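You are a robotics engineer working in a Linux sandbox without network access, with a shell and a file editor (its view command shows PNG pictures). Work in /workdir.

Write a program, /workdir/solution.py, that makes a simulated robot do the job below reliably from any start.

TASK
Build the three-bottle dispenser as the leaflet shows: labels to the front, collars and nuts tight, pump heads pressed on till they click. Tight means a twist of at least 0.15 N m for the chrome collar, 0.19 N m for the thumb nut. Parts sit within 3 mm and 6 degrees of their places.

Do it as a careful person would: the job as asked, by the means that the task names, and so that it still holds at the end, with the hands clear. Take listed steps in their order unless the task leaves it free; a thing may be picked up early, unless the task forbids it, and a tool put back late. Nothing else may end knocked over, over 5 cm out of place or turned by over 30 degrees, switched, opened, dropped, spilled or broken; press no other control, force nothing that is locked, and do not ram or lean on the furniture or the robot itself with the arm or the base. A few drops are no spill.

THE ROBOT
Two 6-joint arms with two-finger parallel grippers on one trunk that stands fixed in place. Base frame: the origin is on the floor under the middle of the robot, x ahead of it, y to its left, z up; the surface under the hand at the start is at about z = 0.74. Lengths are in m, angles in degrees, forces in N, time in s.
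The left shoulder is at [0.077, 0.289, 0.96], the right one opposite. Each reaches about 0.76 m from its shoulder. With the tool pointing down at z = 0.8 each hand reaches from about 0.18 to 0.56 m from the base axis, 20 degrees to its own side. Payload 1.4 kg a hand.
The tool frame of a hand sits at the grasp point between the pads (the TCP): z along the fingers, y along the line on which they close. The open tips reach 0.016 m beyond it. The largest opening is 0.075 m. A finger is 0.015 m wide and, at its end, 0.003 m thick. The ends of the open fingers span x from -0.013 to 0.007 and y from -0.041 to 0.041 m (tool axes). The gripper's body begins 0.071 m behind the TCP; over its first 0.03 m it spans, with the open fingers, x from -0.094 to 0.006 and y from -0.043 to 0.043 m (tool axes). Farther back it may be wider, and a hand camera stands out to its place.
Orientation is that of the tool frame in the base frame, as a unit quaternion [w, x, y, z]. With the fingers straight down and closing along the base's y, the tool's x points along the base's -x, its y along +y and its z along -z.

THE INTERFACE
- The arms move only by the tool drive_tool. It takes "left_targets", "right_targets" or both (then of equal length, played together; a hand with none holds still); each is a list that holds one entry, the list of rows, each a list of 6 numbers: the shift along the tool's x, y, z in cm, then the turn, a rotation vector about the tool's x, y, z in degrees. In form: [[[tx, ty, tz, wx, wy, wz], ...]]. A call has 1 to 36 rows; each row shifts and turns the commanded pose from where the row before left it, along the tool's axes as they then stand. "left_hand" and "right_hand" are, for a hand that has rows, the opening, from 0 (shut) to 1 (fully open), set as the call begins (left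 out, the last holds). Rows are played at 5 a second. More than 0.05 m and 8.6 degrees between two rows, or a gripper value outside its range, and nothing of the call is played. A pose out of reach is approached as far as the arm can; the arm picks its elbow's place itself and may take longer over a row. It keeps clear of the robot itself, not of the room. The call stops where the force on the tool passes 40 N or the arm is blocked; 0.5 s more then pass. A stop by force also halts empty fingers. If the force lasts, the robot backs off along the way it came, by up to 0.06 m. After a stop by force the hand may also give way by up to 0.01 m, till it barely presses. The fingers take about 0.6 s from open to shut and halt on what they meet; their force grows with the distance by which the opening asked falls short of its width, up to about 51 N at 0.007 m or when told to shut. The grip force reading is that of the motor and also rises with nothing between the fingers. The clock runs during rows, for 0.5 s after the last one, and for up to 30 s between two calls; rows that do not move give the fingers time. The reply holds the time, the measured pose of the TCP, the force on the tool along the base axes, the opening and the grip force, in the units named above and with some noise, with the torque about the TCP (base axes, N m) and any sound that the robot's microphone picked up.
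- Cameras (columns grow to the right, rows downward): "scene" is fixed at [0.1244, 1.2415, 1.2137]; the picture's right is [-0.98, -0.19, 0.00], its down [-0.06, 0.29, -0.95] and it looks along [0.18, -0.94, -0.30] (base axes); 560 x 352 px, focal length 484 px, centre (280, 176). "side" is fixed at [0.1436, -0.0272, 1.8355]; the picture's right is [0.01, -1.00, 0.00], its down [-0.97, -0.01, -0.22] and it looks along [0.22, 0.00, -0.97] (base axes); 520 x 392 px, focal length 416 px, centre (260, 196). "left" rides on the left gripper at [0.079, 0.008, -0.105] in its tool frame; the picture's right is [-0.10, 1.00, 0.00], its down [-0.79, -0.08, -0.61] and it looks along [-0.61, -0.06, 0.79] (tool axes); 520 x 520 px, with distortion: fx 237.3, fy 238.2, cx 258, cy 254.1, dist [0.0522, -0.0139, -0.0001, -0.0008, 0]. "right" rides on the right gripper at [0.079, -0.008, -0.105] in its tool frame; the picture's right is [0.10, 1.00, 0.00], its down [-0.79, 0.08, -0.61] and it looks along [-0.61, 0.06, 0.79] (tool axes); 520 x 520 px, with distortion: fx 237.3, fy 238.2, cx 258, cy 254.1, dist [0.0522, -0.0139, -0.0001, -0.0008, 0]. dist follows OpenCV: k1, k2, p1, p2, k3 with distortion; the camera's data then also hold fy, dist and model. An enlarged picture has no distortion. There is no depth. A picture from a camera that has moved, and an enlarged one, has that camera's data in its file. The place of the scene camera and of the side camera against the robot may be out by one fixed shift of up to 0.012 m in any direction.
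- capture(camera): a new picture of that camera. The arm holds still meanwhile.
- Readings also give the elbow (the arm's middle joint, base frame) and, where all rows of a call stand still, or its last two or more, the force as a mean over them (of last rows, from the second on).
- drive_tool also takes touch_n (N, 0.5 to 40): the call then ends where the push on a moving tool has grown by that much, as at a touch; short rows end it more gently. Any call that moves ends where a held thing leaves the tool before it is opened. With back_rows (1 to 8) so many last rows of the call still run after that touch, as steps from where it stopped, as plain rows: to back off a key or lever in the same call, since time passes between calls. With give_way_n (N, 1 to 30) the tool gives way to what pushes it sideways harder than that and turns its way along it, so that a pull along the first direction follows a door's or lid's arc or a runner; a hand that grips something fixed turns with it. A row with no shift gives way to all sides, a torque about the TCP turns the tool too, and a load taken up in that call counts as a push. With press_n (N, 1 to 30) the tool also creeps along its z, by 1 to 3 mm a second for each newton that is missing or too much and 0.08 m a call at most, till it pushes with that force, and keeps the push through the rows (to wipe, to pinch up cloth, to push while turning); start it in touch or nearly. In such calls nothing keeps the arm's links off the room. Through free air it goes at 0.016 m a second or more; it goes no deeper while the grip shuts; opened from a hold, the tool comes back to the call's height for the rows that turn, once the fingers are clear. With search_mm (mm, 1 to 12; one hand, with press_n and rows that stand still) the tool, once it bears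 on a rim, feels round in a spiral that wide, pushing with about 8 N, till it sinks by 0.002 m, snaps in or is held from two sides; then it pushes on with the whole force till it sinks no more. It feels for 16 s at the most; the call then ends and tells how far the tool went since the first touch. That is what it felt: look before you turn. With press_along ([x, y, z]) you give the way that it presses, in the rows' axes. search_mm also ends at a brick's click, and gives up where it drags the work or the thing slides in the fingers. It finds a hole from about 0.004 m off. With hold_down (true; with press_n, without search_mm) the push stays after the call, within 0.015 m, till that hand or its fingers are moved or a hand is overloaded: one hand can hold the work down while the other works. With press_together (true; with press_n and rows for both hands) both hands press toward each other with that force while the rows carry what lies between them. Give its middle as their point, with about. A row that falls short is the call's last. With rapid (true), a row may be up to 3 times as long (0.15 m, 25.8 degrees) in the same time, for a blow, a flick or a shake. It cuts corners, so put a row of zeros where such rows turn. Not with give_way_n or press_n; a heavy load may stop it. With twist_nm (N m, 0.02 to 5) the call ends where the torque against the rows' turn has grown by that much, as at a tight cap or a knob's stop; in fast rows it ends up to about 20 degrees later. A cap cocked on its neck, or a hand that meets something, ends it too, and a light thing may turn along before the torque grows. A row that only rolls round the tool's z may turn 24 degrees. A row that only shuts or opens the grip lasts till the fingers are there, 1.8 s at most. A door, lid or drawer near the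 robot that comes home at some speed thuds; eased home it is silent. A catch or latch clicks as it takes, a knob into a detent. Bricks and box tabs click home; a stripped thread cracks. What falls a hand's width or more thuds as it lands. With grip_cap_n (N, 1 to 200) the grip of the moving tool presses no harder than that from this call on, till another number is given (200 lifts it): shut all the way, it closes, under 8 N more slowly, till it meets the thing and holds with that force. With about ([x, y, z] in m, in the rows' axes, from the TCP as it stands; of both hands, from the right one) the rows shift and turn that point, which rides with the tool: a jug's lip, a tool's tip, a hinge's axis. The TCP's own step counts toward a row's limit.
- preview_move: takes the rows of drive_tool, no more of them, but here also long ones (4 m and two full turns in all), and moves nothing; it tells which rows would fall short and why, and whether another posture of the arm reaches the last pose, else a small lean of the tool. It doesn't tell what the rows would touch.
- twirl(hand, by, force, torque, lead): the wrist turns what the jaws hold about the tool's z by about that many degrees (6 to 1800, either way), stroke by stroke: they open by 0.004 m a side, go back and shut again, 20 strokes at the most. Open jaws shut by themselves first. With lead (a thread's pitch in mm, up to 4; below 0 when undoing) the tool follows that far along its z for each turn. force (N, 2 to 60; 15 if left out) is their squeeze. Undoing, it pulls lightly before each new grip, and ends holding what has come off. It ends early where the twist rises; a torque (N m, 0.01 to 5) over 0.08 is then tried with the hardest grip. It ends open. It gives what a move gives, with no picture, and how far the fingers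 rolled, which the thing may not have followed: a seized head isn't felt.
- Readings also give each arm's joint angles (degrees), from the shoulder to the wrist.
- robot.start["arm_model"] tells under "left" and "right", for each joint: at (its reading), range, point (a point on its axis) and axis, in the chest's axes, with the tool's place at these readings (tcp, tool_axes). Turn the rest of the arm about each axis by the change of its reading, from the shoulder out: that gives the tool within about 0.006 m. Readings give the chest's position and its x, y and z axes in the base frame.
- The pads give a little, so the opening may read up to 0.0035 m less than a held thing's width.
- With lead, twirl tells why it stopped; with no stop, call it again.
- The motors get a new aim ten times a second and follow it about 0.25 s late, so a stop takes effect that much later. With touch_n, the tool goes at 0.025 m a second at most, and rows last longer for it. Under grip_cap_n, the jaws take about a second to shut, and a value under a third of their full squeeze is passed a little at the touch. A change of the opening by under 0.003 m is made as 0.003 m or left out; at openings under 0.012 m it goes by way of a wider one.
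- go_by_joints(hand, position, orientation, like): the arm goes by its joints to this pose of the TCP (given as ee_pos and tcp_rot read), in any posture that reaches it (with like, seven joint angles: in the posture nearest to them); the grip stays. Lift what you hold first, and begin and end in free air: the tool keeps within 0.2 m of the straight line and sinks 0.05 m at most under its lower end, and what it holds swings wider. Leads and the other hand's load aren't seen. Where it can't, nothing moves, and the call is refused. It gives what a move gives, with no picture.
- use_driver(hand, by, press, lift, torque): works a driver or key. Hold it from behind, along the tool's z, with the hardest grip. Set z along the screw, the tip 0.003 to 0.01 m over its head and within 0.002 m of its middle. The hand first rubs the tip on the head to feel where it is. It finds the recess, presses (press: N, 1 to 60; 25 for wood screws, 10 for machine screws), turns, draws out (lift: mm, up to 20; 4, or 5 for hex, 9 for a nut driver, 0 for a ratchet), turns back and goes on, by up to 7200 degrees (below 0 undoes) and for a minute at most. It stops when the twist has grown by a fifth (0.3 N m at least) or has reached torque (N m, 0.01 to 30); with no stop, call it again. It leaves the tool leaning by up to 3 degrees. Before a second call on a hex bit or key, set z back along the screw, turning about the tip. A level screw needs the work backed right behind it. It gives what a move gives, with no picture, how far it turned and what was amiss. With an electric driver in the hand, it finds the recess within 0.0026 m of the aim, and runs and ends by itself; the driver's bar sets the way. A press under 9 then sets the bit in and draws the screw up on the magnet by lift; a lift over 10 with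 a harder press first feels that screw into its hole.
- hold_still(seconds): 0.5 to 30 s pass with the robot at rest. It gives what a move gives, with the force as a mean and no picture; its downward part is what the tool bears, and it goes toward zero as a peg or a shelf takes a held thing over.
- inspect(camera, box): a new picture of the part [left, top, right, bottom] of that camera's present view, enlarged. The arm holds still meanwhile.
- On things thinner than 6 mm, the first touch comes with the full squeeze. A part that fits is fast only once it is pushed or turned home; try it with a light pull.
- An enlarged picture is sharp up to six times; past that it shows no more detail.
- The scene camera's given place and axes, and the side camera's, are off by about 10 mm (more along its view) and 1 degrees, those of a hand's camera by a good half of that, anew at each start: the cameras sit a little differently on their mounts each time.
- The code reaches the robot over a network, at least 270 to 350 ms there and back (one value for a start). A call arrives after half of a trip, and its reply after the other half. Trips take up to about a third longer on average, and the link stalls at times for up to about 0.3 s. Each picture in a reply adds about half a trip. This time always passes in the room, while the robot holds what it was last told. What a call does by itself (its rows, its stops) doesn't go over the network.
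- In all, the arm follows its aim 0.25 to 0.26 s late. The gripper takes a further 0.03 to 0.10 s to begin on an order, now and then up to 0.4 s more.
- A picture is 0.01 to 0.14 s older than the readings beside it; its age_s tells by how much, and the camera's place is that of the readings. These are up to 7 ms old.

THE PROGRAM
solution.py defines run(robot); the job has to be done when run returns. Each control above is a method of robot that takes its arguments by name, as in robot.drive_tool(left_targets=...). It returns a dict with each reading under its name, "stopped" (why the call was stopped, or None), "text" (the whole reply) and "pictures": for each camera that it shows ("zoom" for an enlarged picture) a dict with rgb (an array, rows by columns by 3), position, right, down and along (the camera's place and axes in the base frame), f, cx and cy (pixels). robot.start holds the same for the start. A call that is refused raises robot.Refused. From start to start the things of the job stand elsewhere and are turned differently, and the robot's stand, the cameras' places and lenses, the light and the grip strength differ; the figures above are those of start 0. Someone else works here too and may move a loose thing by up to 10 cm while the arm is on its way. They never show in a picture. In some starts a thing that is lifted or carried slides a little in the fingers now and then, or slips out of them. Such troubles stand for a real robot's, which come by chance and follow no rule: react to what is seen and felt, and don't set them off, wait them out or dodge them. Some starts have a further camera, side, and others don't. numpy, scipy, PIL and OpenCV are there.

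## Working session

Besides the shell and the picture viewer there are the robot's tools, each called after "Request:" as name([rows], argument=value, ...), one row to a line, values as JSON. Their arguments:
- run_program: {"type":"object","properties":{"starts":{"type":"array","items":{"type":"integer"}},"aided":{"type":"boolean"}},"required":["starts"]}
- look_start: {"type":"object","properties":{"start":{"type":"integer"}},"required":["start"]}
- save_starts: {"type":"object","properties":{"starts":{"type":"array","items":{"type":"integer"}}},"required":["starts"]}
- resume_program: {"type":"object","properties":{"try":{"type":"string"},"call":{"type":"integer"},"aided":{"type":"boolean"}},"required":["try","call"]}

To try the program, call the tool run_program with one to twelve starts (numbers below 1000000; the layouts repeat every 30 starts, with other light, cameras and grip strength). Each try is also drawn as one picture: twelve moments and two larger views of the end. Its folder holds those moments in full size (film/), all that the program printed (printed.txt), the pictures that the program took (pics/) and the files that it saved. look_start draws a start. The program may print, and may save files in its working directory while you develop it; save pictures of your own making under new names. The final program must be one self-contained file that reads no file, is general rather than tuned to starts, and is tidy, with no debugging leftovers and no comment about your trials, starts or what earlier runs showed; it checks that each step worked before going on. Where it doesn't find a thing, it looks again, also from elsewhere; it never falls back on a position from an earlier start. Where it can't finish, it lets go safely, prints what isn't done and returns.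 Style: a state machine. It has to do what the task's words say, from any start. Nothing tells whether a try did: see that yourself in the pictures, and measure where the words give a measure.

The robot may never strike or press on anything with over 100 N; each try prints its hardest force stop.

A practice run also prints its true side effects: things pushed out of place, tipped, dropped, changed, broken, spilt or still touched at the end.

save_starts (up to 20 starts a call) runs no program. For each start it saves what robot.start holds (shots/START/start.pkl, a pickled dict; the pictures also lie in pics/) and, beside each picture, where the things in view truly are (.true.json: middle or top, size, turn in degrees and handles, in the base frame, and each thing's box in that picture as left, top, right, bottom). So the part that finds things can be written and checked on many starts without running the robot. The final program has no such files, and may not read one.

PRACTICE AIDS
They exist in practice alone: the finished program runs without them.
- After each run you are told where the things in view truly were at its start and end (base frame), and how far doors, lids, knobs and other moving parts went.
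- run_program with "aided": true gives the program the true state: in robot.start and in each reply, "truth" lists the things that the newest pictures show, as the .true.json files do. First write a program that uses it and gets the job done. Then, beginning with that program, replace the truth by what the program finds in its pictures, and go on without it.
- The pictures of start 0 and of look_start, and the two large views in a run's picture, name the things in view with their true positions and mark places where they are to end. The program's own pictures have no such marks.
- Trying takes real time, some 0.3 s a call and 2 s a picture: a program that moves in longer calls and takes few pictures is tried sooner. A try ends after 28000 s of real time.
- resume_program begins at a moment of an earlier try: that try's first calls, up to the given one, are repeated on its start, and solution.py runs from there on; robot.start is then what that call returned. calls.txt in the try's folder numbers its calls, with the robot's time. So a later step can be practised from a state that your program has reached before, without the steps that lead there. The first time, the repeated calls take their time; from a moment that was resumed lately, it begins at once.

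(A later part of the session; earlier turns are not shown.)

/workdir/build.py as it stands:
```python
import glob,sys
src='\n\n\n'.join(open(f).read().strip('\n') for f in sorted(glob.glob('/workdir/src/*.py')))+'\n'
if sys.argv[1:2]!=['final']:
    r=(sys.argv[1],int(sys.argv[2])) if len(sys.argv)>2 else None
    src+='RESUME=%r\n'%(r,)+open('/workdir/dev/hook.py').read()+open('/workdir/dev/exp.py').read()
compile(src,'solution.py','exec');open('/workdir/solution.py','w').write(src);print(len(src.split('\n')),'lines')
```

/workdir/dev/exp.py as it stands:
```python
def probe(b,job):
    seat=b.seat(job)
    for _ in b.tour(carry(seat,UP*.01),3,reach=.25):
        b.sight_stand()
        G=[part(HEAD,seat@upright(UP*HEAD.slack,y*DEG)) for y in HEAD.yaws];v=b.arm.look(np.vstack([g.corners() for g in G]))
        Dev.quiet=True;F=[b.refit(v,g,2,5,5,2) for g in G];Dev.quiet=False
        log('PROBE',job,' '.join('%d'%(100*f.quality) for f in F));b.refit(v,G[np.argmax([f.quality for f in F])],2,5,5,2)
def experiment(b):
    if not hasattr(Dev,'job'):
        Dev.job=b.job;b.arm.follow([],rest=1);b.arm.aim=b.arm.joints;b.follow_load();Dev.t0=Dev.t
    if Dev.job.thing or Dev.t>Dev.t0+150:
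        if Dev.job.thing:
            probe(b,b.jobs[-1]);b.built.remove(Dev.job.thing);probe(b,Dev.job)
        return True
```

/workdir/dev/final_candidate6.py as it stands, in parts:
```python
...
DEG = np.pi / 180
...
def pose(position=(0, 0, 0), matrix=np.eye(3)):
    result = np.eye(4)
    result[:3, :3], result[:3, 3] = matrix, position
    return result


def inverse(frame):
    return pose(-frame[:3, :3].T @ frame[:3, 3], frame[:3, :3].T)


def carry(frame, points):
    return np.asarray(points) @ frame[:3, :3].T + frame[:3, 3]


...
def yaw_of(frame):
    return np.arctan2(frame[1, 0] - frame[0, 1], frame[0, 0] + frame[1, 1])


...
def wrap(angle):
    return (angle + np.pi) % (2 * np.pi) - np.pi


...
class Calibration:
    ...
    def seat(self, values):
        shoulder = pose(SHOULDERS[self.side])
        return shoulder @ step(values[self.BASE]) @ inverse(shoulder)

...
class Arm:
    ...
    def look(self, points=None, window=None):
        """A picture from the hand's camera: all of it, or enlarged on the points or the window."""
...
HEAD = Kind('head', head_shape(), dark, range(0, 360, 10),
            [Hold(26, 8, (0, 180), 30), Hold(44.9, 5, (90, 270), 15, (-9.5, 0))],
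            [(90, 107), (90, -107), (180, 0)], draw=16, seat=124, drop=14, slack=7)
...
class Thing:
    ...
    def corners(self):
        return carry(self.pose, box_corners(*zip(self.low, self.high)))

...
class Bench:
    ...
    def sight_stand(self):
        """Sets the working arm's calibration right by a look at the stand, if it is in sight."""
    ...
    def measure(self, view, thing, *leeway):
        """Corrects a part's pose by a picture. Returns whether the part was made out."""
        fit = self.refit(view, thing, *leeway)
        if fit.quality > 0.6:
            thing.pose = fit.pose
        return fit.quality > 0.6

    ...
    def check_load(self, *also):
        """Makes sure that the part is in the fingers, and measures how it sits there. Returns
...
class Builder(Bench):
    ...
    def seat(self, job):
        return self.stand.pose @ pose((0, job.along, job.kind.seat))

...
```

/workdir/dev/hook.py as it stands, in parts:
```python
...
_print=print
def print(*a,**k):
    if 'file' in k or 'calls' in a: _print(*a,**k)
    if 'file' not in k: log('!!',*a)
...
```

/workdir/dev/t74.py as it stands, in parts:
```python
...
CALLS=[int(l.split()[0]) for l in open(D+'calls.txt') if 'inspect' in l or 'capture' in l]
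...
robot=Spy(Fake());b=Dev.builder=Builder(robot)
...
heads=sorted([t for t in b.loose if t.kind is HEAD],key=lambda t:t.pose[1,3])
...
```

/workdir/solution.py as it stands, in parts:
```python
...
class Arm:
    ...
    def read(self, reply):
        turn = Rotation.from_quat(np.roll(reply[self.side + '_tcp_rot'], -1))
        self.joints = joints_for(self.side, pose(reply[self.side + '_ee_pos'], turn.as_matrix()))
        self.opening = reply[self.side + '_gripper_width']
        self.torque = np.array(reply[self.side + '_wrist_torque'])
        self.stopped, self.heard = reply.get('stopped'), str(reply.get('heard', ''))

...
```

```bash
cd /workdir && grep "v1090" dev/st197/dev.log | cut -c1-150; sed -n 235,280p src/60_world.py; sed -n 1,45p src/60_world.py; cat src/70_plan.py | head -n 150; grep -n "!!\|==\|tips" dev/st197/dev.log | head -20; grep -n "def hand_solids" -B3 -A28 src/*.py
```

```text
  v1090 head q0.00 n0 sh0.00 d [0. 0. 0. 0. 0. 0.] at [ 262.6 -340.2  -51. ] tilt19.6 yaw-152.3 
  v1090 head q0.00 n0 sh0.00 d [0. 0. 0. 0. 0. 0.] at [ 262.6 -340.2  -51. ] tilt19.6 yaw179.7 
  v1090 head q0.00 n0 sh0.00 d [0. 0. 0. 0. 0. 0.] at [ 262.6 -340.2  -51. ] tilt19.6 yaw-176.3 
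  v1090 head q0.00 n0 sh0.00 d [0. 0. 0. 0. 0. 0.] at [ 262.6 -340.2  -51. ] tilt19.6 yaw-172.3 
  v1090 head q0.00 n0 sh0.00 d [0. 0. 0. 0. 0. 0.] at [ 262.6 -340.2  -51. ] tilt19.6 yaw-168.3 
  v1090 head q0.00 n0 sh0.00 d [0. 0. 0. 0. 0. 0.] at [ 262.6 -340.2  -51. ] tilt19.6 yaw-164.3 
  v1090 head q0.00 n0 sh0.00 d [0. 0. 0. 0. 0. 0.] at [ 262.6 -340.2  -51. ] tilt19.6 yaw-160.3 
  v1090 head q0.00 n0 sh0.00 d [0. 0. 0. 0. 0. 0.] at [ 262.6 -340.2  -51. ] tilt19.6 yaw-156.3 
  v1090 head q0.00 n0 sh0.00 d [0. 0. 0. 0. 0. 0.] at [ 262.6 -340.2  -51. ] tilt19.6 yaw-152.3 
  v1090 head q0.00 n0 sh0.00 d [0. 0. 0. 0. 0. 0.] at [ 262.6 -340.2  -51. ] tilt19.6 yaw-148.3 
  v1090 head q0.00 n0 sh0.00 d [0. 0. 0. 0. 0. 0.] at [ 262.6 -340.2  -51. ] tilt19.6 yaw-144.3 
  v1090 head q0.00 n0 sh0.00 d [0. 0. 0. 0. 0. 0.] at [ 262.6 -340.2  -51. ] tilt19.6 yaw-140.3 
  v1090 head q0.00 n0 sh0.00 d [0. 0. 0. 0. 0. 0.] at [ 262.6 -340.2  -51. ] tilt19.6 yaw-136.3 
  v1090 head q0.00 n0 sh0.00 d [0. 0. 0. 0. 0. 0.] at [ 262.6 -340.2  -51. ] tilt19.6 yaw-132.3 
  v1090 head q0.00 n0 sh0.00 d [0. 0. 0. 0. 0. 0.] at [ 262.6 -340.2  -51. ] tilt19.6 yaw-128.3 
  v1090 head q0.00 n0 sh0.00 d [0. 0. 0. 0. 0. 0.] at [ 262.6 -340.2  -51. ] tilt19.6 yaw-124.3 
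    """The nodes along the cheapest way through a graph."""
    before, chain = dijkstra(costs, indices=first, return_predecessors=True)[1], [last]
    while before[chain[0]] >= 0:
        chain.insert(0, before[chain[0]])
    return chain


def detour(arm, direct, points, load, things):
    """Clear poses of the tool along a direct way or in lanes beside it, round or over things.
    A load is kept low over the table wherever there is room."""
    relief = Relief(things, 0.014 if len(load) else 0.02)
    heading = np.arctan2(*(direct[-1] - direct[0])[1::-1, 3])
    lanes = [pose(rotation(UP * heading)[:, 1] * 0.025 * lane) for lane in range(-7, 8)]
    tools = np.array([lane @ tool for tool in direct for lane in lanes])
    lifts = np.array([relief.lift(carry(tool, points)) for tool in tools])
    tools[:, 2, 3] += lifts if len(load) else np.maximum(lifts, 0)
    heights = np.array([carry(tool, load)[:, 2].min() - TABLE if len(load) else 0 for tool in tools])
    rises = ndimage.maximum_filter(tools[:, 2, 3].reshape(-1, len(lanes)), 3).ravel() - tools[:, 2, 3]
    strains = np.minimum([max(arm.strain(lifted(tool, height)) for height in {0, rise})
                          for tool, rise in zip(tools, rises)], 300)
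    grid = np.argwhere(np.ones((len(direct), len(lanes))))
    steps = tools[:, None, :3, 3] - tools[:, :3, 3]
    costs = ((np.hypot(steps[..., 0], steps[..., 1]) + np.abs(steps[..., 2]) + 2 * MM)
             * (1 + (heights[:, None] + heights) / 0.06) + 0.02 * strains)
    costs[np.abs(grid[:, None] - grid).max(2) != 1] = 0
    return tools[cheapest_chain(costs, len(lanes) // 2, len(tools) - 1 - len(lanes) // 2)]


def route(arm, goal, hand, load, things):
    """The postures that take the hand to a pose. hand and load are points in the tool's frame."""
    points, ends = np.vstack([hand, load]), [arm.aim, arm.posture(goal)]
    direct = [arm.calibration.tool(joints) for joints in [arm.aim] + paced(arm.side, ends)]
    tools = detour(arm, direct, points, load, things)
    tools[:, 2, 3] = ndimage.maximum_filter1d(tools[:, 2, 3], 3)
    tools[[0, -1], 2, 3] = np.maximum(tools[[0, -1], 2, 3], (direct[0][2, 3], goal[2, 3]))
    legs = zip([direct[0], *tools], [*tools, goal])
    stops = [joints for start, end in legs for joints in arm.line(start, end, 0.03)]
    path = paced(arm.side, [ends[0], *stops[:-1], ends[1]])
    if any(crowding(carry(arm.calibration.tool(joints), points), things, MM) >= HOPELESS
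           for joints in path[1:]):
        raise Trouble('no clear way for the %s hand' % arm.side)
    return path


def lookouts(arm, target, things, reach=0.3, pitch=40, seed=0):
    """Clear poses of the tool from which its camera sees the target."""
# --------------------------------------------------------------------------------- world

AZIMUTHS = wrap(np.arange(24) * 15 * DEG)
PITCHES = (-145, -134, -120, -105, -90, -75, -62, -54, -46, -30, -20, -10, 0, 8, 16, 23, 30, 36, 42,
           48, 56, 62, 75, 90, 105, 120, 134, 145)
HOVER = 0.025                           # a hand stops this far above for a look
HOPELESS = 100                          # the cost of a collision
PAD = np.array([-1, 0, 10]) * MM        # the point between the pads that meets a part's axis


class Hold:
    """A way to grip a part, in millimetres and degrees.

    width: between the fingers; floor: the lowest that they may reach on the part; off: how far
    their middle is from its axis; sides: the azimuths that the hand may have, give or take;
    pitches and rolls: how it may lean. All these count from the part's own axes. askew: how far
    from level the fingers may close; spare: how much wider they are open as they come down.
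    """

    def __init__(self, width, floor, sides=(0,), give=180, off=(0, 0), pitches=PITCHES, rolls=(0,),
                 askew=18, spare=14):
        self.width, self.opening = width * MM, (width + spare) * MM
        self.spot, self.askew = np.r_[off, floor] * MM, askew * DEG
        self.sides = np.abs(wrap(AZIMUTHS[:, None] - np.array(sides) * DEG)).min(1) < (give + 1) * DEG
        self.leans = np.array(list(itertools.product(pitches, rolls))) * DEG
        self.tools = np.array([[self.tool(azimuth, *lean) for azimuth in AZIMUTHS]
                               for lean in self.leans])
        self.hand = hand_points(self.opening)

    def snug(self):
        """The same hold with the fingers opened less, for a cramped place."""
        hold = copy.copy(self)
        hold.opening = self.width + 0.007
        hold.hand = hand_points(hold.opening)
        return hold

    def tool(self, azimuth, pitch, roll=0.0):
        """The tool's pose in the part's frame."""
        axes = hand_axes(azimuth, pitch, roll)
        height = (6 * abs(np.cos(pitch)) + 7 * abs(np.sin(pitch))) * MM
        return pose(self.spot + UP * height - axes @ PAD, axes)


class Kind:
    """How a kind of part is found and handled, in millimetres and degrees.
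# ------------------------------------------------------------------------------ planning

SWING = 8 * DEG             # a screwing hand turns this far in a row
STOPOVER = 1.0              # the cost of putting a part down on the way
SHIFT = 20                  # of taking it to a free place, and no more than that
DRAG = 50                   # of drawing it out of a corner with the fingertips


def clearance(kind, frame):
    """How far a part at this pose is lifted to come free."""
    return 0.02 if fallen(frame) else kind.draw


def effort(arm, kind, hold, frame, rise, things, steepest=47, sides=None, blind=0):
    """For each lean and azimuth, how awkward it is to hold a part here and rise from here, with
    fingers that slant by so many degrees at the most. blind is the cost of seeing nothing of it."""
    marks = carry(frame, hold.spot + np.vstack([circle_points(0.016, z, count=6) for z in (0, 0.012)]))
    near = [thing for thing in things if thing.shape is DECK or thing.shape is EASEL
            or distance(thing.pose, frame) < 0.35]
    bodies = [(thing.pose, thing.shape.solids) for thing in near]
    tools = grasps(kind, hold, frame)
    slant = np.arccos(-tools[..., 2, 2].clip(-1, 1))
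    skew = np.arcsin(np.abs(tools[..., 2, 1]).clip(0, 1))
    askew = 3 * DEG if flat_on_table(kind, frame) else hold.askew
    table = np.full(slant.shape, np.inf)
    sides = hold.sides if sides is None else sides
    for index in map(tuple, np.argwhere(sides & (slant < steepest * DEG) & (skew < askew))):
        tool = tools[index]
        cost = arm.strain(tool)
        if cost < np.inf:
            unseen = hidden(carry(tool, EYE), marks, bodies).mean()
            cramped = sum(weight * crowding(carry(lifted(tool, height), hold.hand), near, 4 * MM)
                          for weight, height in ((2, 0), (1, rise / 2), (1, rise + RISE)))
            table[index] = (cost + arm.strain(lifted(tool, rise))
                            + min(arm.strain(lifted(tool, TABLE + 0.16 - tool[2, 3])), 4) / 2
                            + (slant[index] / (45 * DEG)) ** 2 + 8 * (skew[index] / askew) ** 4
                            + cramped + 8 * unseen ** 2 + blind * unseen ** 8 + arm.distrust(tool))
    return table


def on_its_tube(thing):
    """Whether this is an upright pump, which stands only in the rack or in a bottle."""
    return thing.kind is PUMP and not fallen(thing.pose)


def picking_effort(arm, thing, hold, things):
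    others = [other for other in things if other is not thing]
    return effort(arm, thing.kind, hold, thing.pose, max(clearance(thing.kind, thing.pose), HOVER),
                  others, 63 if on_its_tube(thing) else 47, blind=50)


def placing_effort(arm, kind, seat, things):
    table = effort(arm, kind, kind.hold, seat, kind.drop + HOVER, things, 63 if kind is PUMP else 45)
    if kind in SCREWED:
        table = (table + np.roll(table, 2, 1) + np.roll(table, -2, 1)) / 2
    return table


class Plan:
    """One hand takes a part, by the best grasp in a table of efforts, to a goal: its seat on the
    stand or a stop on the way."""

    def __init__(self, arm, thing, hold, table, goal, seated):
        self.row, self.column = np.unravel_index(table.argmin(), table.shape)
        self.arm, self.thing, self.hold, self.cost = arm, thing, hold, table.min()
        self.goal, self.seated = goal, seated
        self.origin = thing.pose        # where the part was taken from
        self.in_place = False           # whether it sits on its seat already and need not be lifted
        self.sighted = False            # whether the stand was seen from over the goal
        self.mark = np.eye(4)           # the frame on the part that the hold counts from
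        self.setbacks = self.catches = 0

    def grasp(self):
        tools = grasps(self.thing.kind, self.hold, self.thing.pose @ self.mark)
        return tools[self.row, self.column]

    @property
    def drop(self):
        return self.thing.kind.drop if self.seated else clearance(self.thing.kind, self.goal)

    @property
    def slack(self):
        return self.thing.kind.slack if self.seated else 0.0


def plan_any_turn(arm, thing, hold, picking, placing, goal, seated):
    """The plan for a part that may arrive with any turn about its own axis."""
    plan = Plan(arm, thing, hold, picking + placing.min(1, keepdims=True), goal, seated)
    plan.goal = goal @ upright((0, 0, 0), AZIMUTHS[placing[plan.row].argmin()] - AZIMUTHS[plan.column])
    return plan


def free_spots(stand, arms, things, count=1):
    """Bare places on the table near the stand, handy for these arms."""
    ring = np.vstack([circle_points(radius, 0.012, count=12) for radius in (0.02, 0.05)])
    spots = [stand.pose @ pose((x, y, 0)) for x in np.arange(-0.15, 0.06, 0.025)
             for y in np.arange(-0.4, 0.41, 0.025)]

    def cost(spot):
        reach = np.array([distance(spot, pose(SHOULDERS[arm.side])) for arm in arms])
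        return (np.mean(((reach - 0.35) / 0.12) ** 2) + np.exp((0.24 - spot[0, 3]) / 0.03)
                + 3 * crowding(carry(spot, ring), things, 10 * MM))

    chosen = []
    for spot in sorted(spots, key=cost):
        if len(chosen) < count and all(distance(spot, other) > 0.08 for other in chosen):
            chosen.append(spot)
    return chosen


def plans_in_place(arms, thing, seat, things):
    """Ways to take hold again of a part that sits on its seat."""
    kind = thing.kind
    if not kind.keyed:
        thing.pose = pose(thing.pose[:3, 3], seat[:3, :3])
    plans = [Plan(arm, thing, kind.hold, placing_effort(arm, kind, thing.pose, things), seat, True)
             for arm in arms]
    for plan in plans:
        plan.in_place = True
    return plans


def plans_to_seat(arms, choice, seat, stand, things):
    """Ways to bring one of these like parts to the seat, or to a stop from where it is easier."""
    kind, hold = choice[0].kind, choice[0].kind.hold
    others = [thing for thing in things if thing not in choice]
    placing = {arm: placing_effort(arm, kind, seat, others) for arm in arms}
    picking = {(arm, thing): picking_effort(arm, thing, hold, things)
               for arm in arms for thing in choice}
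    plans = [Plan(arm, thing, hold, table + placing[arm], seat, True) if kind.keyed
             else plan_any_turn(arm, thing, hold, table, placing[arm], seat, True)
             for (arm, thing), table in picking.items()]
    (first, thing), table = min(picking.items(), key=lambda item: item[1].min())
    second = min(arms, key=lambda arm: placing[arm].min())
    least = table.min() + placing[second].min() + STOPOVER
    if kind is PLATE:
        plans += plans_to_cradle(arms, thing, placing, others)
    elif kind is not PUMP and least < min(plan.cost for plan in plans):
        spot, = free_spots(stand, (first, second), things)
        others = [other for other in things if other is not thing]
        there = {arm: effort(arm, kind, hold, spot, kind.draw, others, sides=True)
                 for arm in {first, second}}
        ending = placing[second] if kind.keyed else placing[second].min(1, keepdims=True)
        for shift, turn in enumerate(AZIMUTHS):
            plan = Plan(first, thing, hold, table + np.roll(there[first], -shift, 1),
                        spot @ upright((0, 0, 0), turn), False)
            plan.cost += STOPOVER + (np.roll(there[second], -shift, 1) + ending).min()
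            plans.append(plan)
    return plans

1:== find_stand 0
9:== calibrate 5
24:  tips True [  2.   -9.2 150. ]
25:== find_stand 26
29:== calibrate 29
44:  tips True [  8.8 -12.9 134.7]
45:== survey 50
71:== search 71
72:== choose 71
73:== approach 71
93:== grip 1085
113:== lift 1088
131:== bring 1090
src/20_shapes.py-160-FULL_OPENING = 0.075
src/20_shapes.py-161-
src/20_shapes.py-162-
src/20_shapes.py:163:def hand_solids(tool, opening):
src/20_shapes.py-164-    """The fingers and the palm, as a list of (pose, solids)."""
src/20_shapes.py-165-    return [(tool, [PALM])] + [(tool @ pose((0, side * opening / 2, 0)), FINGERS[side])
src/20_shapes.py-166-                               for side in (-1, 1)]
src/20_shapes.py-167-
src/20_shapes.py-168-
src/20_shapes.py-169-FINGER_POINTS = {side: np.vstack([solid.surface(spacing * MM) for solid, spacing
src/20_shapes.py-170-                                  in zip(FINGERS[side], (4, 8, 14, 14))]) for side in (-1, 1)}
src/20_shapes.py-171-BODY_POINTS = np.vstack([solid.surface(16 * MM) for solid in (PALM, WRIST, CAMERA)])
src/20_shapes.py-172-
src/20_shapes.py-173-
src/20_shapes.py-174-def hand_points(opening):
src/20_shapes.py-175-    """Points all over the hand, in the tool's frame."""
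src/20_shapes.py-176-    return np.vstack([BODY_POINTS] + [FINGER_POINTS[side] + (0, side * opening / 2, 0)
src/20_shapes.py-177-                                      for side in (-1, 1)])
src/20_shapes.py-178-
src/20_shapes.py-179-
src/20_shapes.py-180-OPEN_HAND = hand_points(FULL_OPENING)
```

```bash
cd /workdir && sed -i '/^robot.r.i=/,$d' dev/t74.py && cat >> dev/t74.py <<'E'
t=heads[0];arm=b.arm=b.arms[1];robot.r.i=CALLS.index(1085);arm.opening=.04
def say(w): _print(w,'yaw to stand %.1f'%(wrap(yaw_of(t.pose)-yaw_of(b.stand.pose))/DEG))
b.measure(arm.look(t.corners()),t,3,3,4);b.measure(arm.look(t.corners()),t,1.5,1,2);say('before the grip')
arm.opening=.0255;held=inverse(arm.tool)@t.pose;b.held=pose((0,-carry(held,HEAD.hold.spot)[1],0))@held;b.load,b.width=t,.026
b.check_load();say('lifted')
for _ in range(2): b.sight_stand();b.check_load();say('over the pump')
b.check_load();say('on the stem')
b.load=None;arm.opening=.036;t.pose=b.seat(b.jobs[-1]);b.sight_stand();b.measure(arm.look(t.corners()),t,1.5,2,2,.5);say('verify')
E
OMP_NUM_THREADS=1 timeout 150 python3 dev/t74.py 2>&1 | tail -n 8; python3 build.py final; cp solution.py dev/final_candidate7.py; diff dev/final_candidate6.py solution.py; python3 -m pyflakes solution.py 2>&1 | head
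```

```text
before the grip yaw to stand -0.6
lifted yaw to stand -9.3
over the pump yaw to stand -8.6
over the pump yaw to stand -8.6
on the stem yaw to stand -8.8
verify yaw to stand -9.1
2317 lines
508a509,519
>     def support(self):
>         """The points of the outline that found their edge, less those that did not."""
>         return self.count * (2 - 1 / self.quality) if self.quality else 0.0
> 
>     def best_turn(self, turns):
>         """This fit, or a clearly better one from the guess turned by one of these angles."""
>         fits = [Fit(self.view, self.shape, self.guess @ upright(0 * UP, turn * DEG), self.spread,
>                     self.others, self.pivot) for turn in turns]
>         best = max(fits, key=Fit.support)
>         return best if best.support() > self.support() + 0.04 * best.count else self
> 
1549a1561
> SPOUT_TURNS = range(-28, 29, 4)     # a head fits fairly well even with its thin spout out of line
1684,1685c1696
<             fits = [self.refit(view, guess, 2, 2, 2) for view in views]
<             return sum(fit.count * (2 - 1 / fit.quality) for fit in fits if fit.quality)
---
>             return sum(self.refit(view, guess, 2, 2, 2).support() for view in views)
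1736a1748,1749
>         if thing.kind is HEAD and not fallen(thing.pose):
>             fit = fit.best_turn(SPOUT_TURNS)
1768a1782,1783
>         if load.kind is HEAD:
>             fit = fit.best_turn(SPOUT_TURNS)
python3.13: No module named pyflakes
```

Request:
run_program(starts=[227,233,212,219,224,237])

```text
start 227: the program ran to its end; ended at 2082 s after 874 calls; force stops 0; side effects: none; picture: runs/053_start227/film.png
truly, at the start (base frame, m): square shampoo bottle middle [0.276, 0.336, 0.789], turned -62.0 degrees; white pump middle [0.55, -0.202, 0.795], turned -90.0 degrees; square body wash bottle middle [0.33, 0.435, 0.789], turned -85.0 degrees; white pump middle [0.55, -0.25, 0.795], turned -90.0 degrees; square hand soap bottle middle [0.374, 0.258, 0.789], turned -90.0 degrees; white pump middle [0.55, -0.298, 0.795], turned -90.0 degrees; locking plate middle [0.531, 0.354, 0.754], turned -90.0 degrees; chrome collar middle [0.419, -0.183, 0.747], turned -97.0 degrees; pump head middle [0.321, -0.085, 0.75], turned -91.0 degrees; chrome collar middle [0.434, -0.128, 0.747], turned 29.0 degrees; pump head middle [0.344, -0.146, 0.75], turned -95.0 degrees; chrome collar middle [0.486, -0.201, 0.747], turned -74.0 degrees; pump head middle [0.369, -0.269, 0.75], turned -20.0 degrees; thumb nut middle [0.305, -0.202, 0.747], turned -119.0 degrees; thumb nut middle [0.316, -0.299, 0.747], turned -81.0 degrees; dispenser stand middle [0.42, 0.05, 0.795], turned -90.0 degrees
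truly, at the end (base frame, m): square shampoo bottle middle [0.42, 0.114, 0.795], turned -90.0 degrees; white pump middle [0.422, 0.052, 0.825], turned -100.0 degrees; square body wash bottle middle [0.421, 0.052, 0.795], turned -91.0 degrees; white pump middle [0.421, -0.012, 0.825], turned -108.0 degrees; square hand soap bottle middle [0.421, -0.011, 0.795], turned -91.0 degrees; white pump middle [0.421, 0.113, 0.825], turned -77.0 degrees; locking plate middle [0.42, 0.05, 0.834], turned -90.0 degrees; chrome collar middle [0.42, 0.114, 0.842], turned -147.0 degrees; pump head middle [0.412, -0.012, 0.874], turned -90.0 degrees; chrome collar middle [0.421, 0.052, 0.842], turned -18.0 degrees; pump head middle [0.411, 0.113, 0.874], turned -90.0 degrees; chrome collar middle [0.421, -0.011, 0.842], turned -41.0 degrees; pump head middle [0.412, 0.052, 0.874], turned -90.0 degrees; thumb nut middle [0.421, 0.167, 0.843], turned -134.0 degrees; thumb nut middle [0.42, -0.065, 0.843], turned -72.0 degrees
approach: the collar is not where it was
The dispenser is built.

start 233: the program ran to its end; ended at 1931 s after 832 calls; force stops 0; side effects: none; picture: runs/053_start233/film.png
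truly, at the start (base frame, m): square shampoo bottle middle [0.448, 0.301, 0.789], turned -116.0 degrees; white pump middle [0.55, -0.252, 0.795], turned -90.0 degrees; square body wash bottle middle [0.363, 0.315, 0.789], turned 36.0 degrees; white pump middle [0.55, -0.3, 0.795], turned -90.0 degrees; square hand soap bottle middle [0.374, 0.215, 0.789], turned -79.0 degrees; white pump middle [0.55, -0.348, 0.795], turned -90.0 degrees; locking plate middle [0.53, 0.3, 0.754], turned -90.0 degrees; chrome collar middle [0.559, -0.17, 0.747], turned 50.0 degrees; pump head middle [0.312, -0.096, 0.75], turned 131.0 degrees; chrome collar middle [0.477, -0.215, 0.747], turned -85.0 degrees; pump head middle [0.308, -0.263, 0.75], turned -96.0 degrees; chrome collar middle [0.422, -0.388, 0.747], turned -114.0 degrees; pump head middle [0.386, -0.296, 0.75], turned 23.0 degrees; thumb nut middle [0.274, -0.197, 0.747], turned -109.0 degrees; thumb nut middle [0.298, -0.37, 0.747], turned -111.0 degrees; dispenser stand middle [0.42, 0.0, 0.795], turned -90.0 degrees
truly, at the end (base frame, m): square shampoo bottle middle [0.42, 0.062, 0.795], turned -92.0 degrees; white pump middle [0.421, 0.001, 0.825], turned -14.0 degrees; square body wash bottle middle [0.42, 0.001, 0.795], turned -92.0 degrees; white pump middle [0.421, -0.061, 0.825], turned -40.0 degrees; square hand soap bottle middle [0.421, -0.061, 0.795], turned -91.0 degrees; white pump middle [0.421, 0.062, 0.825], turned -93.0 degrees; locking plate middle [0.419, 0.001, 0.834], turned -90.0 degrees; chrome collar middle [0.421, -0.061, 0.842], turned 88.0 degrees; pump head middle [0.411, 0.062, 0.874], turned -91.0 degrees; chrome collar middle [0.42, 0.001, 0.842], turned -30.0 degrees; pump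 head middle [0.411, 0.001, 0.875], turned -91.0 degrees; chrome collar middle [0.42, 0.062, 0.842], turned -111.0 degrees; pump head middle [0.411, -0.061, 0.874], turned -90.0 degrees; thumb nut middle [0.421, 0.116, 0.843], turned -105.0 degrees; thumb nut middle [0.42, -0.116, 0.843], turned -4.0 degrees
The dispenser is built.

start 212: the program ran to its end; ended at 2482 s after 1048 calls; force stops 0; side effects: none; picture: runs/053_start212/film.png
truly, at the start (base frame, m): square shampoo bottle middle [0.543, 0.327, 0.789], turned -37.0 degrees; white pump middle [0.65, -0.202, 0.795], turned -90.0 degrees; square body wash bottle middle [0.534, 0.407, 0.789], turned 22.0 degrees; white pump middle [0.65, -0.25, 0.795], turned -90.0 degrees; square hand soap bottle middle [0.556, 0.236, 0.789], turned -55.0 degrees; white pump middle [0.65, -0.298, 0.795], turned -90.0 degrees; locking plate middle [0.63, 0.35, 0.754], turned -90.0 degrees; chrome collar middle [0.534, -0.186, 0.747], turned -35.0 degrees; pump head middle [0.376, -0.049, 0.75], turned -92.0 degrees; chrome collar middle [0.454, -0.282, 0.747], turned -60.0 degrees; pump head middle [0.43, -0.157, 0.75], turned -127.0 degrees; chrome collar middle [0.575, -0.282, 0.747], turned -106.0 degrees; pump head middle [0.477, -0.345, 0.75], turned -71.0 degrees; thumb nut middle [0.38, -0.245, 0.747], turned -122.0 degrees; thumb nut middle [0.384, -0.302, 0.747], turned 48.0 degrees
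truly, at the end (base frame, m): square shampoo bottle middle [0.52, 0.113, 0.795], turned -91.0 degrees; white pump middle [0.521, 0.052, 0.825], turned -57.0 degrees; square body wash bottle middle [0.52, 0.052, 0.795], turned -91.0 degrees; white pump middle [0.52, -0.01, 0.825], turned -77.0 degrees; square hand soap bottle middle [0.519, -0.011, 0.795], turned -91.0 degrees; white pump middle [0.521, 0.112, 0.825], turned -52.0 degrees; locking plate middle [0.52, 0.05, 0.834], turned -91.0 degrees; chrome collar middle [0.519, -0.011, 0.842], turned -28.0 degrees; pump head middle [0.511, 0.112, 0.874], turned -90.0 degrees; chrome collar middle [0.52, 0.052, 0.842], turned -14.0 degrees; pump head middle [0.511, 0.052, 0.874], turned -91.0 degrees; chrome collar middle [0.52, 0.113, 0.842], turned -129.0 degrees; pump head middle [0.51, -0.01, 0.874], turned -91.0 degrees; thumb nut middle [0.52, 0.167, 0.843], turned -114.0 degrees; thumb nut middle [0.519, -0.065, 0.843], turned 23.0 degrees
grip: the fingers missed the pump
lift: the collar is not in the fingers
bring: the left hand did not arrive (stopped in row 20 (left hand): the held thing left the tool; the commanded pose is now the measured one)
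choose: there is no way to bring the plate at 0 mm
approach: the nut is not where it was
The dispenser is built.

start 219: the program ran to its end; ended at 2013 s after 829 calls; force stops 0; side effects: none; picture: runs/053_start219/film.png
truly, at the start (base frame, m): square shampoo bottle middle [0.24, 0.319, 0.789], turned 133.0 degrees; white pump middle [0.5, -0.152, 0.795], turned -90.0 degrees; square body wash bottle middle [0.28, 0.532, 0.789], turned 157.0 degrees; white pump middle [0.5, -0.2, 0.795], turned -90.0 degrees; square hand soap bottle middle [0.346, 0.297, 0.789], turned -80.0 degrees; white pump middle [0.5, -0.248, 0.795], turned -90.0 degrees; locking plate middle [0.48, 0.4, 0.754], turned -90.0 degrees; chrome collar middle [0.399, -0.125, 0.747], turned -81.0 degrees; pump head middle [0.321, -0.082, 0.75], turned -107.0 degrees; chrome collar middle [0.471, -0.085, 0.747], turned -115.0 degrees; pump head middle [0.315, -0.209, 0.75], turned 147.0 degrees; chrome collar middle [0.377, -0.238, 0.747], turned 32.0 degrees; pump head middle [0.272, -0.304, 0.75], turned -78.0 degrees; thumb nut middle [0.211, -0.029, 0.747], turned -105.0 degrees; thumb nut middle [0.229, -0.192, 0.747], turned -90.0 degrees; dispenser stand middle [0.37, 0.1, 0.795], turned -90.0 degrees
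truly, at the end (base frame, m): square shampoo bottle middle [0.37, 0.162, 0.795], turned -92.0 degrees; white pump middle [0.37, 0.1, 0.825], turned -110.0 degrees; square body wash bottle middle [0.369, 0.1, 0.795], turned -90.0 degrees; white pump middle [0.37, 0.038, 0.825], turned -107.0 degrees; square hand soap bottle middle [0.37, 0.038, 0.795], turned -92.0 degrees; white pump middle [0.371, 0.162, 0.825], turned -96.0 degrees; locking plate middle [0.369, 0.1, 0.834], turned -90.0 degrees; chrome collar middle [0.37, 0.162, 0.842], turned -112.0 degrees; pump head middle [0.361, 0.163, 0.874], turned -90.0 degrees; chrome collar middle [0.37, 0.038, 0.842], turned -158.0 degrees; pump head middle [0.36, 0.1, 0.874], turned -91.0 degrees; chrome collar middle [0.369, 0.1, 0.842], turned 126.0 degrees; pump head middle [0.361, 0.038, 0.874], turned -90.0 degrees; thumb nut middle [0.369, -0.016, 0.843], turned 142.0 degrees; thumb nut middle [0.371, 0.216, 0.843], turned -81.0 degrees; dispenser stand middle [0.37, 0.1, 0.795], turned -90.0 degrees
The dispenser is built.

start 224: the program ran to its end; ended at 2113 s after 856 calls; force stops 0; side effects: none; picture: runs/053_start224/film.png
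truly, at the start (base frame, m): square shampoo bottle middle [0.355, 0.434, 0.789], turned -32.0 degrees; white pump middle [0.55, -0.152, 0.795], turned -90.0 degrees; square body wash bottle middle [0.454, 0.46, 0.789], turned -47.0 degrees; white pump middle [0.55, -0.2, 0.795], turned -90.0 degrees; square hand soap bottle middle [0.366, 0.307, 0.789], turned -116.0 degrees; white pump middle [0.55, -0.248, 0.795], turned -90.0 degrees; locking plate middle [0.53, 0.4, 0.754], turned -90.0 degrees; chrome collar middle [0.513, -0.095, 0.747], turned -55.0 degrees; pump head middle [0.347, -0.133, 0.75], turned -134.0 degrees; chrome collar middle [0.437, -0.115, 0.747], turned -101.0 degrees; pump head middle [0.388, -0.191, 0.75], turned -95.0 degrees; chrome collar middle [0.477, -0.181, 0.747], turned -92.0 degrees; pump head middle [0.3, -0.216, 0.75], turned -95.0 degrees; thumb nut middle [0.286, -0.064, 0.747], turned -84.0 degrees; thumb nut middle [0.276, -0.126, 0.747], turned -53.0 degrees; dispenser stand middle [0.42, 0.1, 0.795], turned -90.0 degrees
truly, at the end (base frame, m): square shampoo bottle middle [0.42, 0.162, 0.795], turned -91.0 degrees; white pump middle [0.422, 0.101, 0.825], turned -109.0 degrees; square body wash bottle middle [0.421, 0.101, 0.795], turned -90.0 degrees; white pump middle [0.421, 0.038, 0.825], turned -82.0 degrees; square hand soap bottle middle [0.42, 0.038, 0.795], turned -91.0 degrees; white pump middle [0.421, 0.162, 0.825], turned 122.0 degrees; locking plate middle [0.42, 0.101, 0.834], turned -90.0 degrees; chrome collar middle [0.42, 0.038, 0.842], turned -110.0 degrees; pump head middle [0.411, 0.162, 0.874], turned -90.0 degrees; chrome collar middle [0.42, 0.162, 0.842], turned -169.0 degrees; pump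 head middle [0.412, 0.101, 0.874], turned -91.0 degrees; chrome collar middle [0.421, 0.101, 0.842], turned -74.0 degrees; pump head middle [0.411, 0.038, 0.874], turned -90.0 degrees; thumb nut middle [0.42, -0.016, 0.843], turned -97.0 degrees; thumb nut middle [0.421, 0.216, 0.843], turned -39.0 degrees; dispenser stand middle [0.42, 0.1, 0.795], turned -90.0 degrees
bring: the right hand did not arrive (stopped in row 15 (right hand): the held thing left the tool; the commanded pose is now the measured one)
The dispenser is built.

start 237: the program ran to its end; ended at 2088 s after 835 calls; force stops 0; side effects: none; picture: runs/053_start237/film.png
truly, at the start (base frame, m): square shampoo bottle middle [0.379, 0.342, 0.789], turned -53.0 degrees; white pump middle [0.55, -0.252, 0.795], turned -90.0 degrees; square body wash bottle middle [0.403, 0.487, 0.789], turned 177.0 degrees; white pump middle [0.55, -0.3, 0.795], turned -90.0 degrees; square hand soap bottle middle [0.402, 0.259, 0.789], turned -69.0 degrees; white pump middle [0.55, -0.348, 0.795], turned -90.0 degrees; locking plate middle [0.53, 0.3, 0.754], turned -90.0 degrees; chrome collar middle [0.484, -0.235, 0.747], turned -72.0 degrees; pump head middle [0.372, -0.186, 0.75], turned -135.0 degrees; chrome collar middle [0.593, -0.19, 0.747], turned -37.0 degrees; pump head middle [0.314, -0.308, 0.75], turned -111.0 degrees; chrome collar middle [0.406, -0.273, 0.747], turned -60.0 degrees; pump head middle [0.392, -0.408, 0.75], turned -77.0 degrees; thumb nut middle [0.301, -0.148, 0.747], turned 83.0 degrees; thumb nut middle [0.279, -0.244, 0.747], turned -113.0 degrees; dispenser stand middle [0.42, 0.0, 0.795], turned -90.0 degrees
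truly, at the end (base frame, m): square shampoo bottle middle [0.42, 0.063, 0.795], turned -91.0 degrees; white pump middle [0.421, 0.001, 0.825], turned 3.0 degrees; square body wash bottle middle [0.42, 0.001, 0.795], turned -92.0 degrees; white pump middle [0.419, -0.061, 0.825], turned -140.0 degrees; square hand soap bottle middle [0.42, -0.061, 0.795], turned -91.0 degrees; white pump middle [0.421, 0.063, 0.825], turned -89.0 degrees; locking plate middle [0.42, 0.001, 0.834], turned -90.0 degrees; chrome collar middle [0.42, -0.061, 0.842], turned -65.0 degrees; pump head middle [0.41, -0.061, 0.874], turned -90.0 degrees; chrome collar middle [0.42, 0.063, 0.842], turned -32.0 degrees; pump head middle [0.411, 0.001, 0.874], turned -91.0 degrees; chrome collar middle [0.42, 0.001, 0.842], turned 28.0 degrees; pump head middle [0.411, 0.063, 0.874], turned -90.0 degrees; thumb nut middle [0.42, 0.117, 0.843], turned 102.0 degrees; thumb nut middle [0.42, -0.115, 0.843], turned -127.0 degrees
approach: the nut is not where it was
The dispenser is built.
```

```bash
cd /workdir && for d in runs/053_*; do cmp solution.py $d/solution.py && echo "same as $d"; done; python3 -c "compile(open('solution.py').read(),'solution.py','exec'); print('compiles')"; grep -n "^import\|^from" solution.py; echo '--- leftovers:'; grep -n -i "open(\|pickle\|truth\|imwrite\|imread\|debug\|TODO\|RESUME\|/workdir\|start [0-9]" solution.py; echo '--- prints:'; grep -n "print(" solution.py; echo '--- slips per try:'; grep -c "held thing left the tool\|not in the fingers" runs/051_*/printed.txt runs/053_*/printed.txt
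```

```text
same as runs/053_start212
same as runs/053_start219
same as runs/053_start224
same as runs/053_start227
same as runs/053_start233
same as runs/053_start237
compiles
11:import copy
12:import itertools
14:import cv2
15:import numpy as np
16:from scipy import ndimage
17:from scipy.sparse.csgraph import dijkstra
18:from scipy.spatial import ConvexHull
19:from scipy.spatial.transform import Rotation
--- leftovers:
--- prints:
1845:            print('%s: %s' % (self.state, trouble))
2306:        print('Not done: ' + ', '.join(map(str, self.open_jobs())) if self.open_jobs()
--- slips per try:
runs/051_start190/printed.txt:0
runs/051_start197/printed.txt:5
runs/051_start203/printed.txt:1
runs/051_start206/printed.txt:2
runs/053_start212/printed.txt:2
runs/053_start219/printed.txt:0
runs/053_start224/printed.txt:1
runs/053_start227/printed.txt:0
runs/053_start233/printed.txt:0
runs/053_start237/printed.txt:0
```

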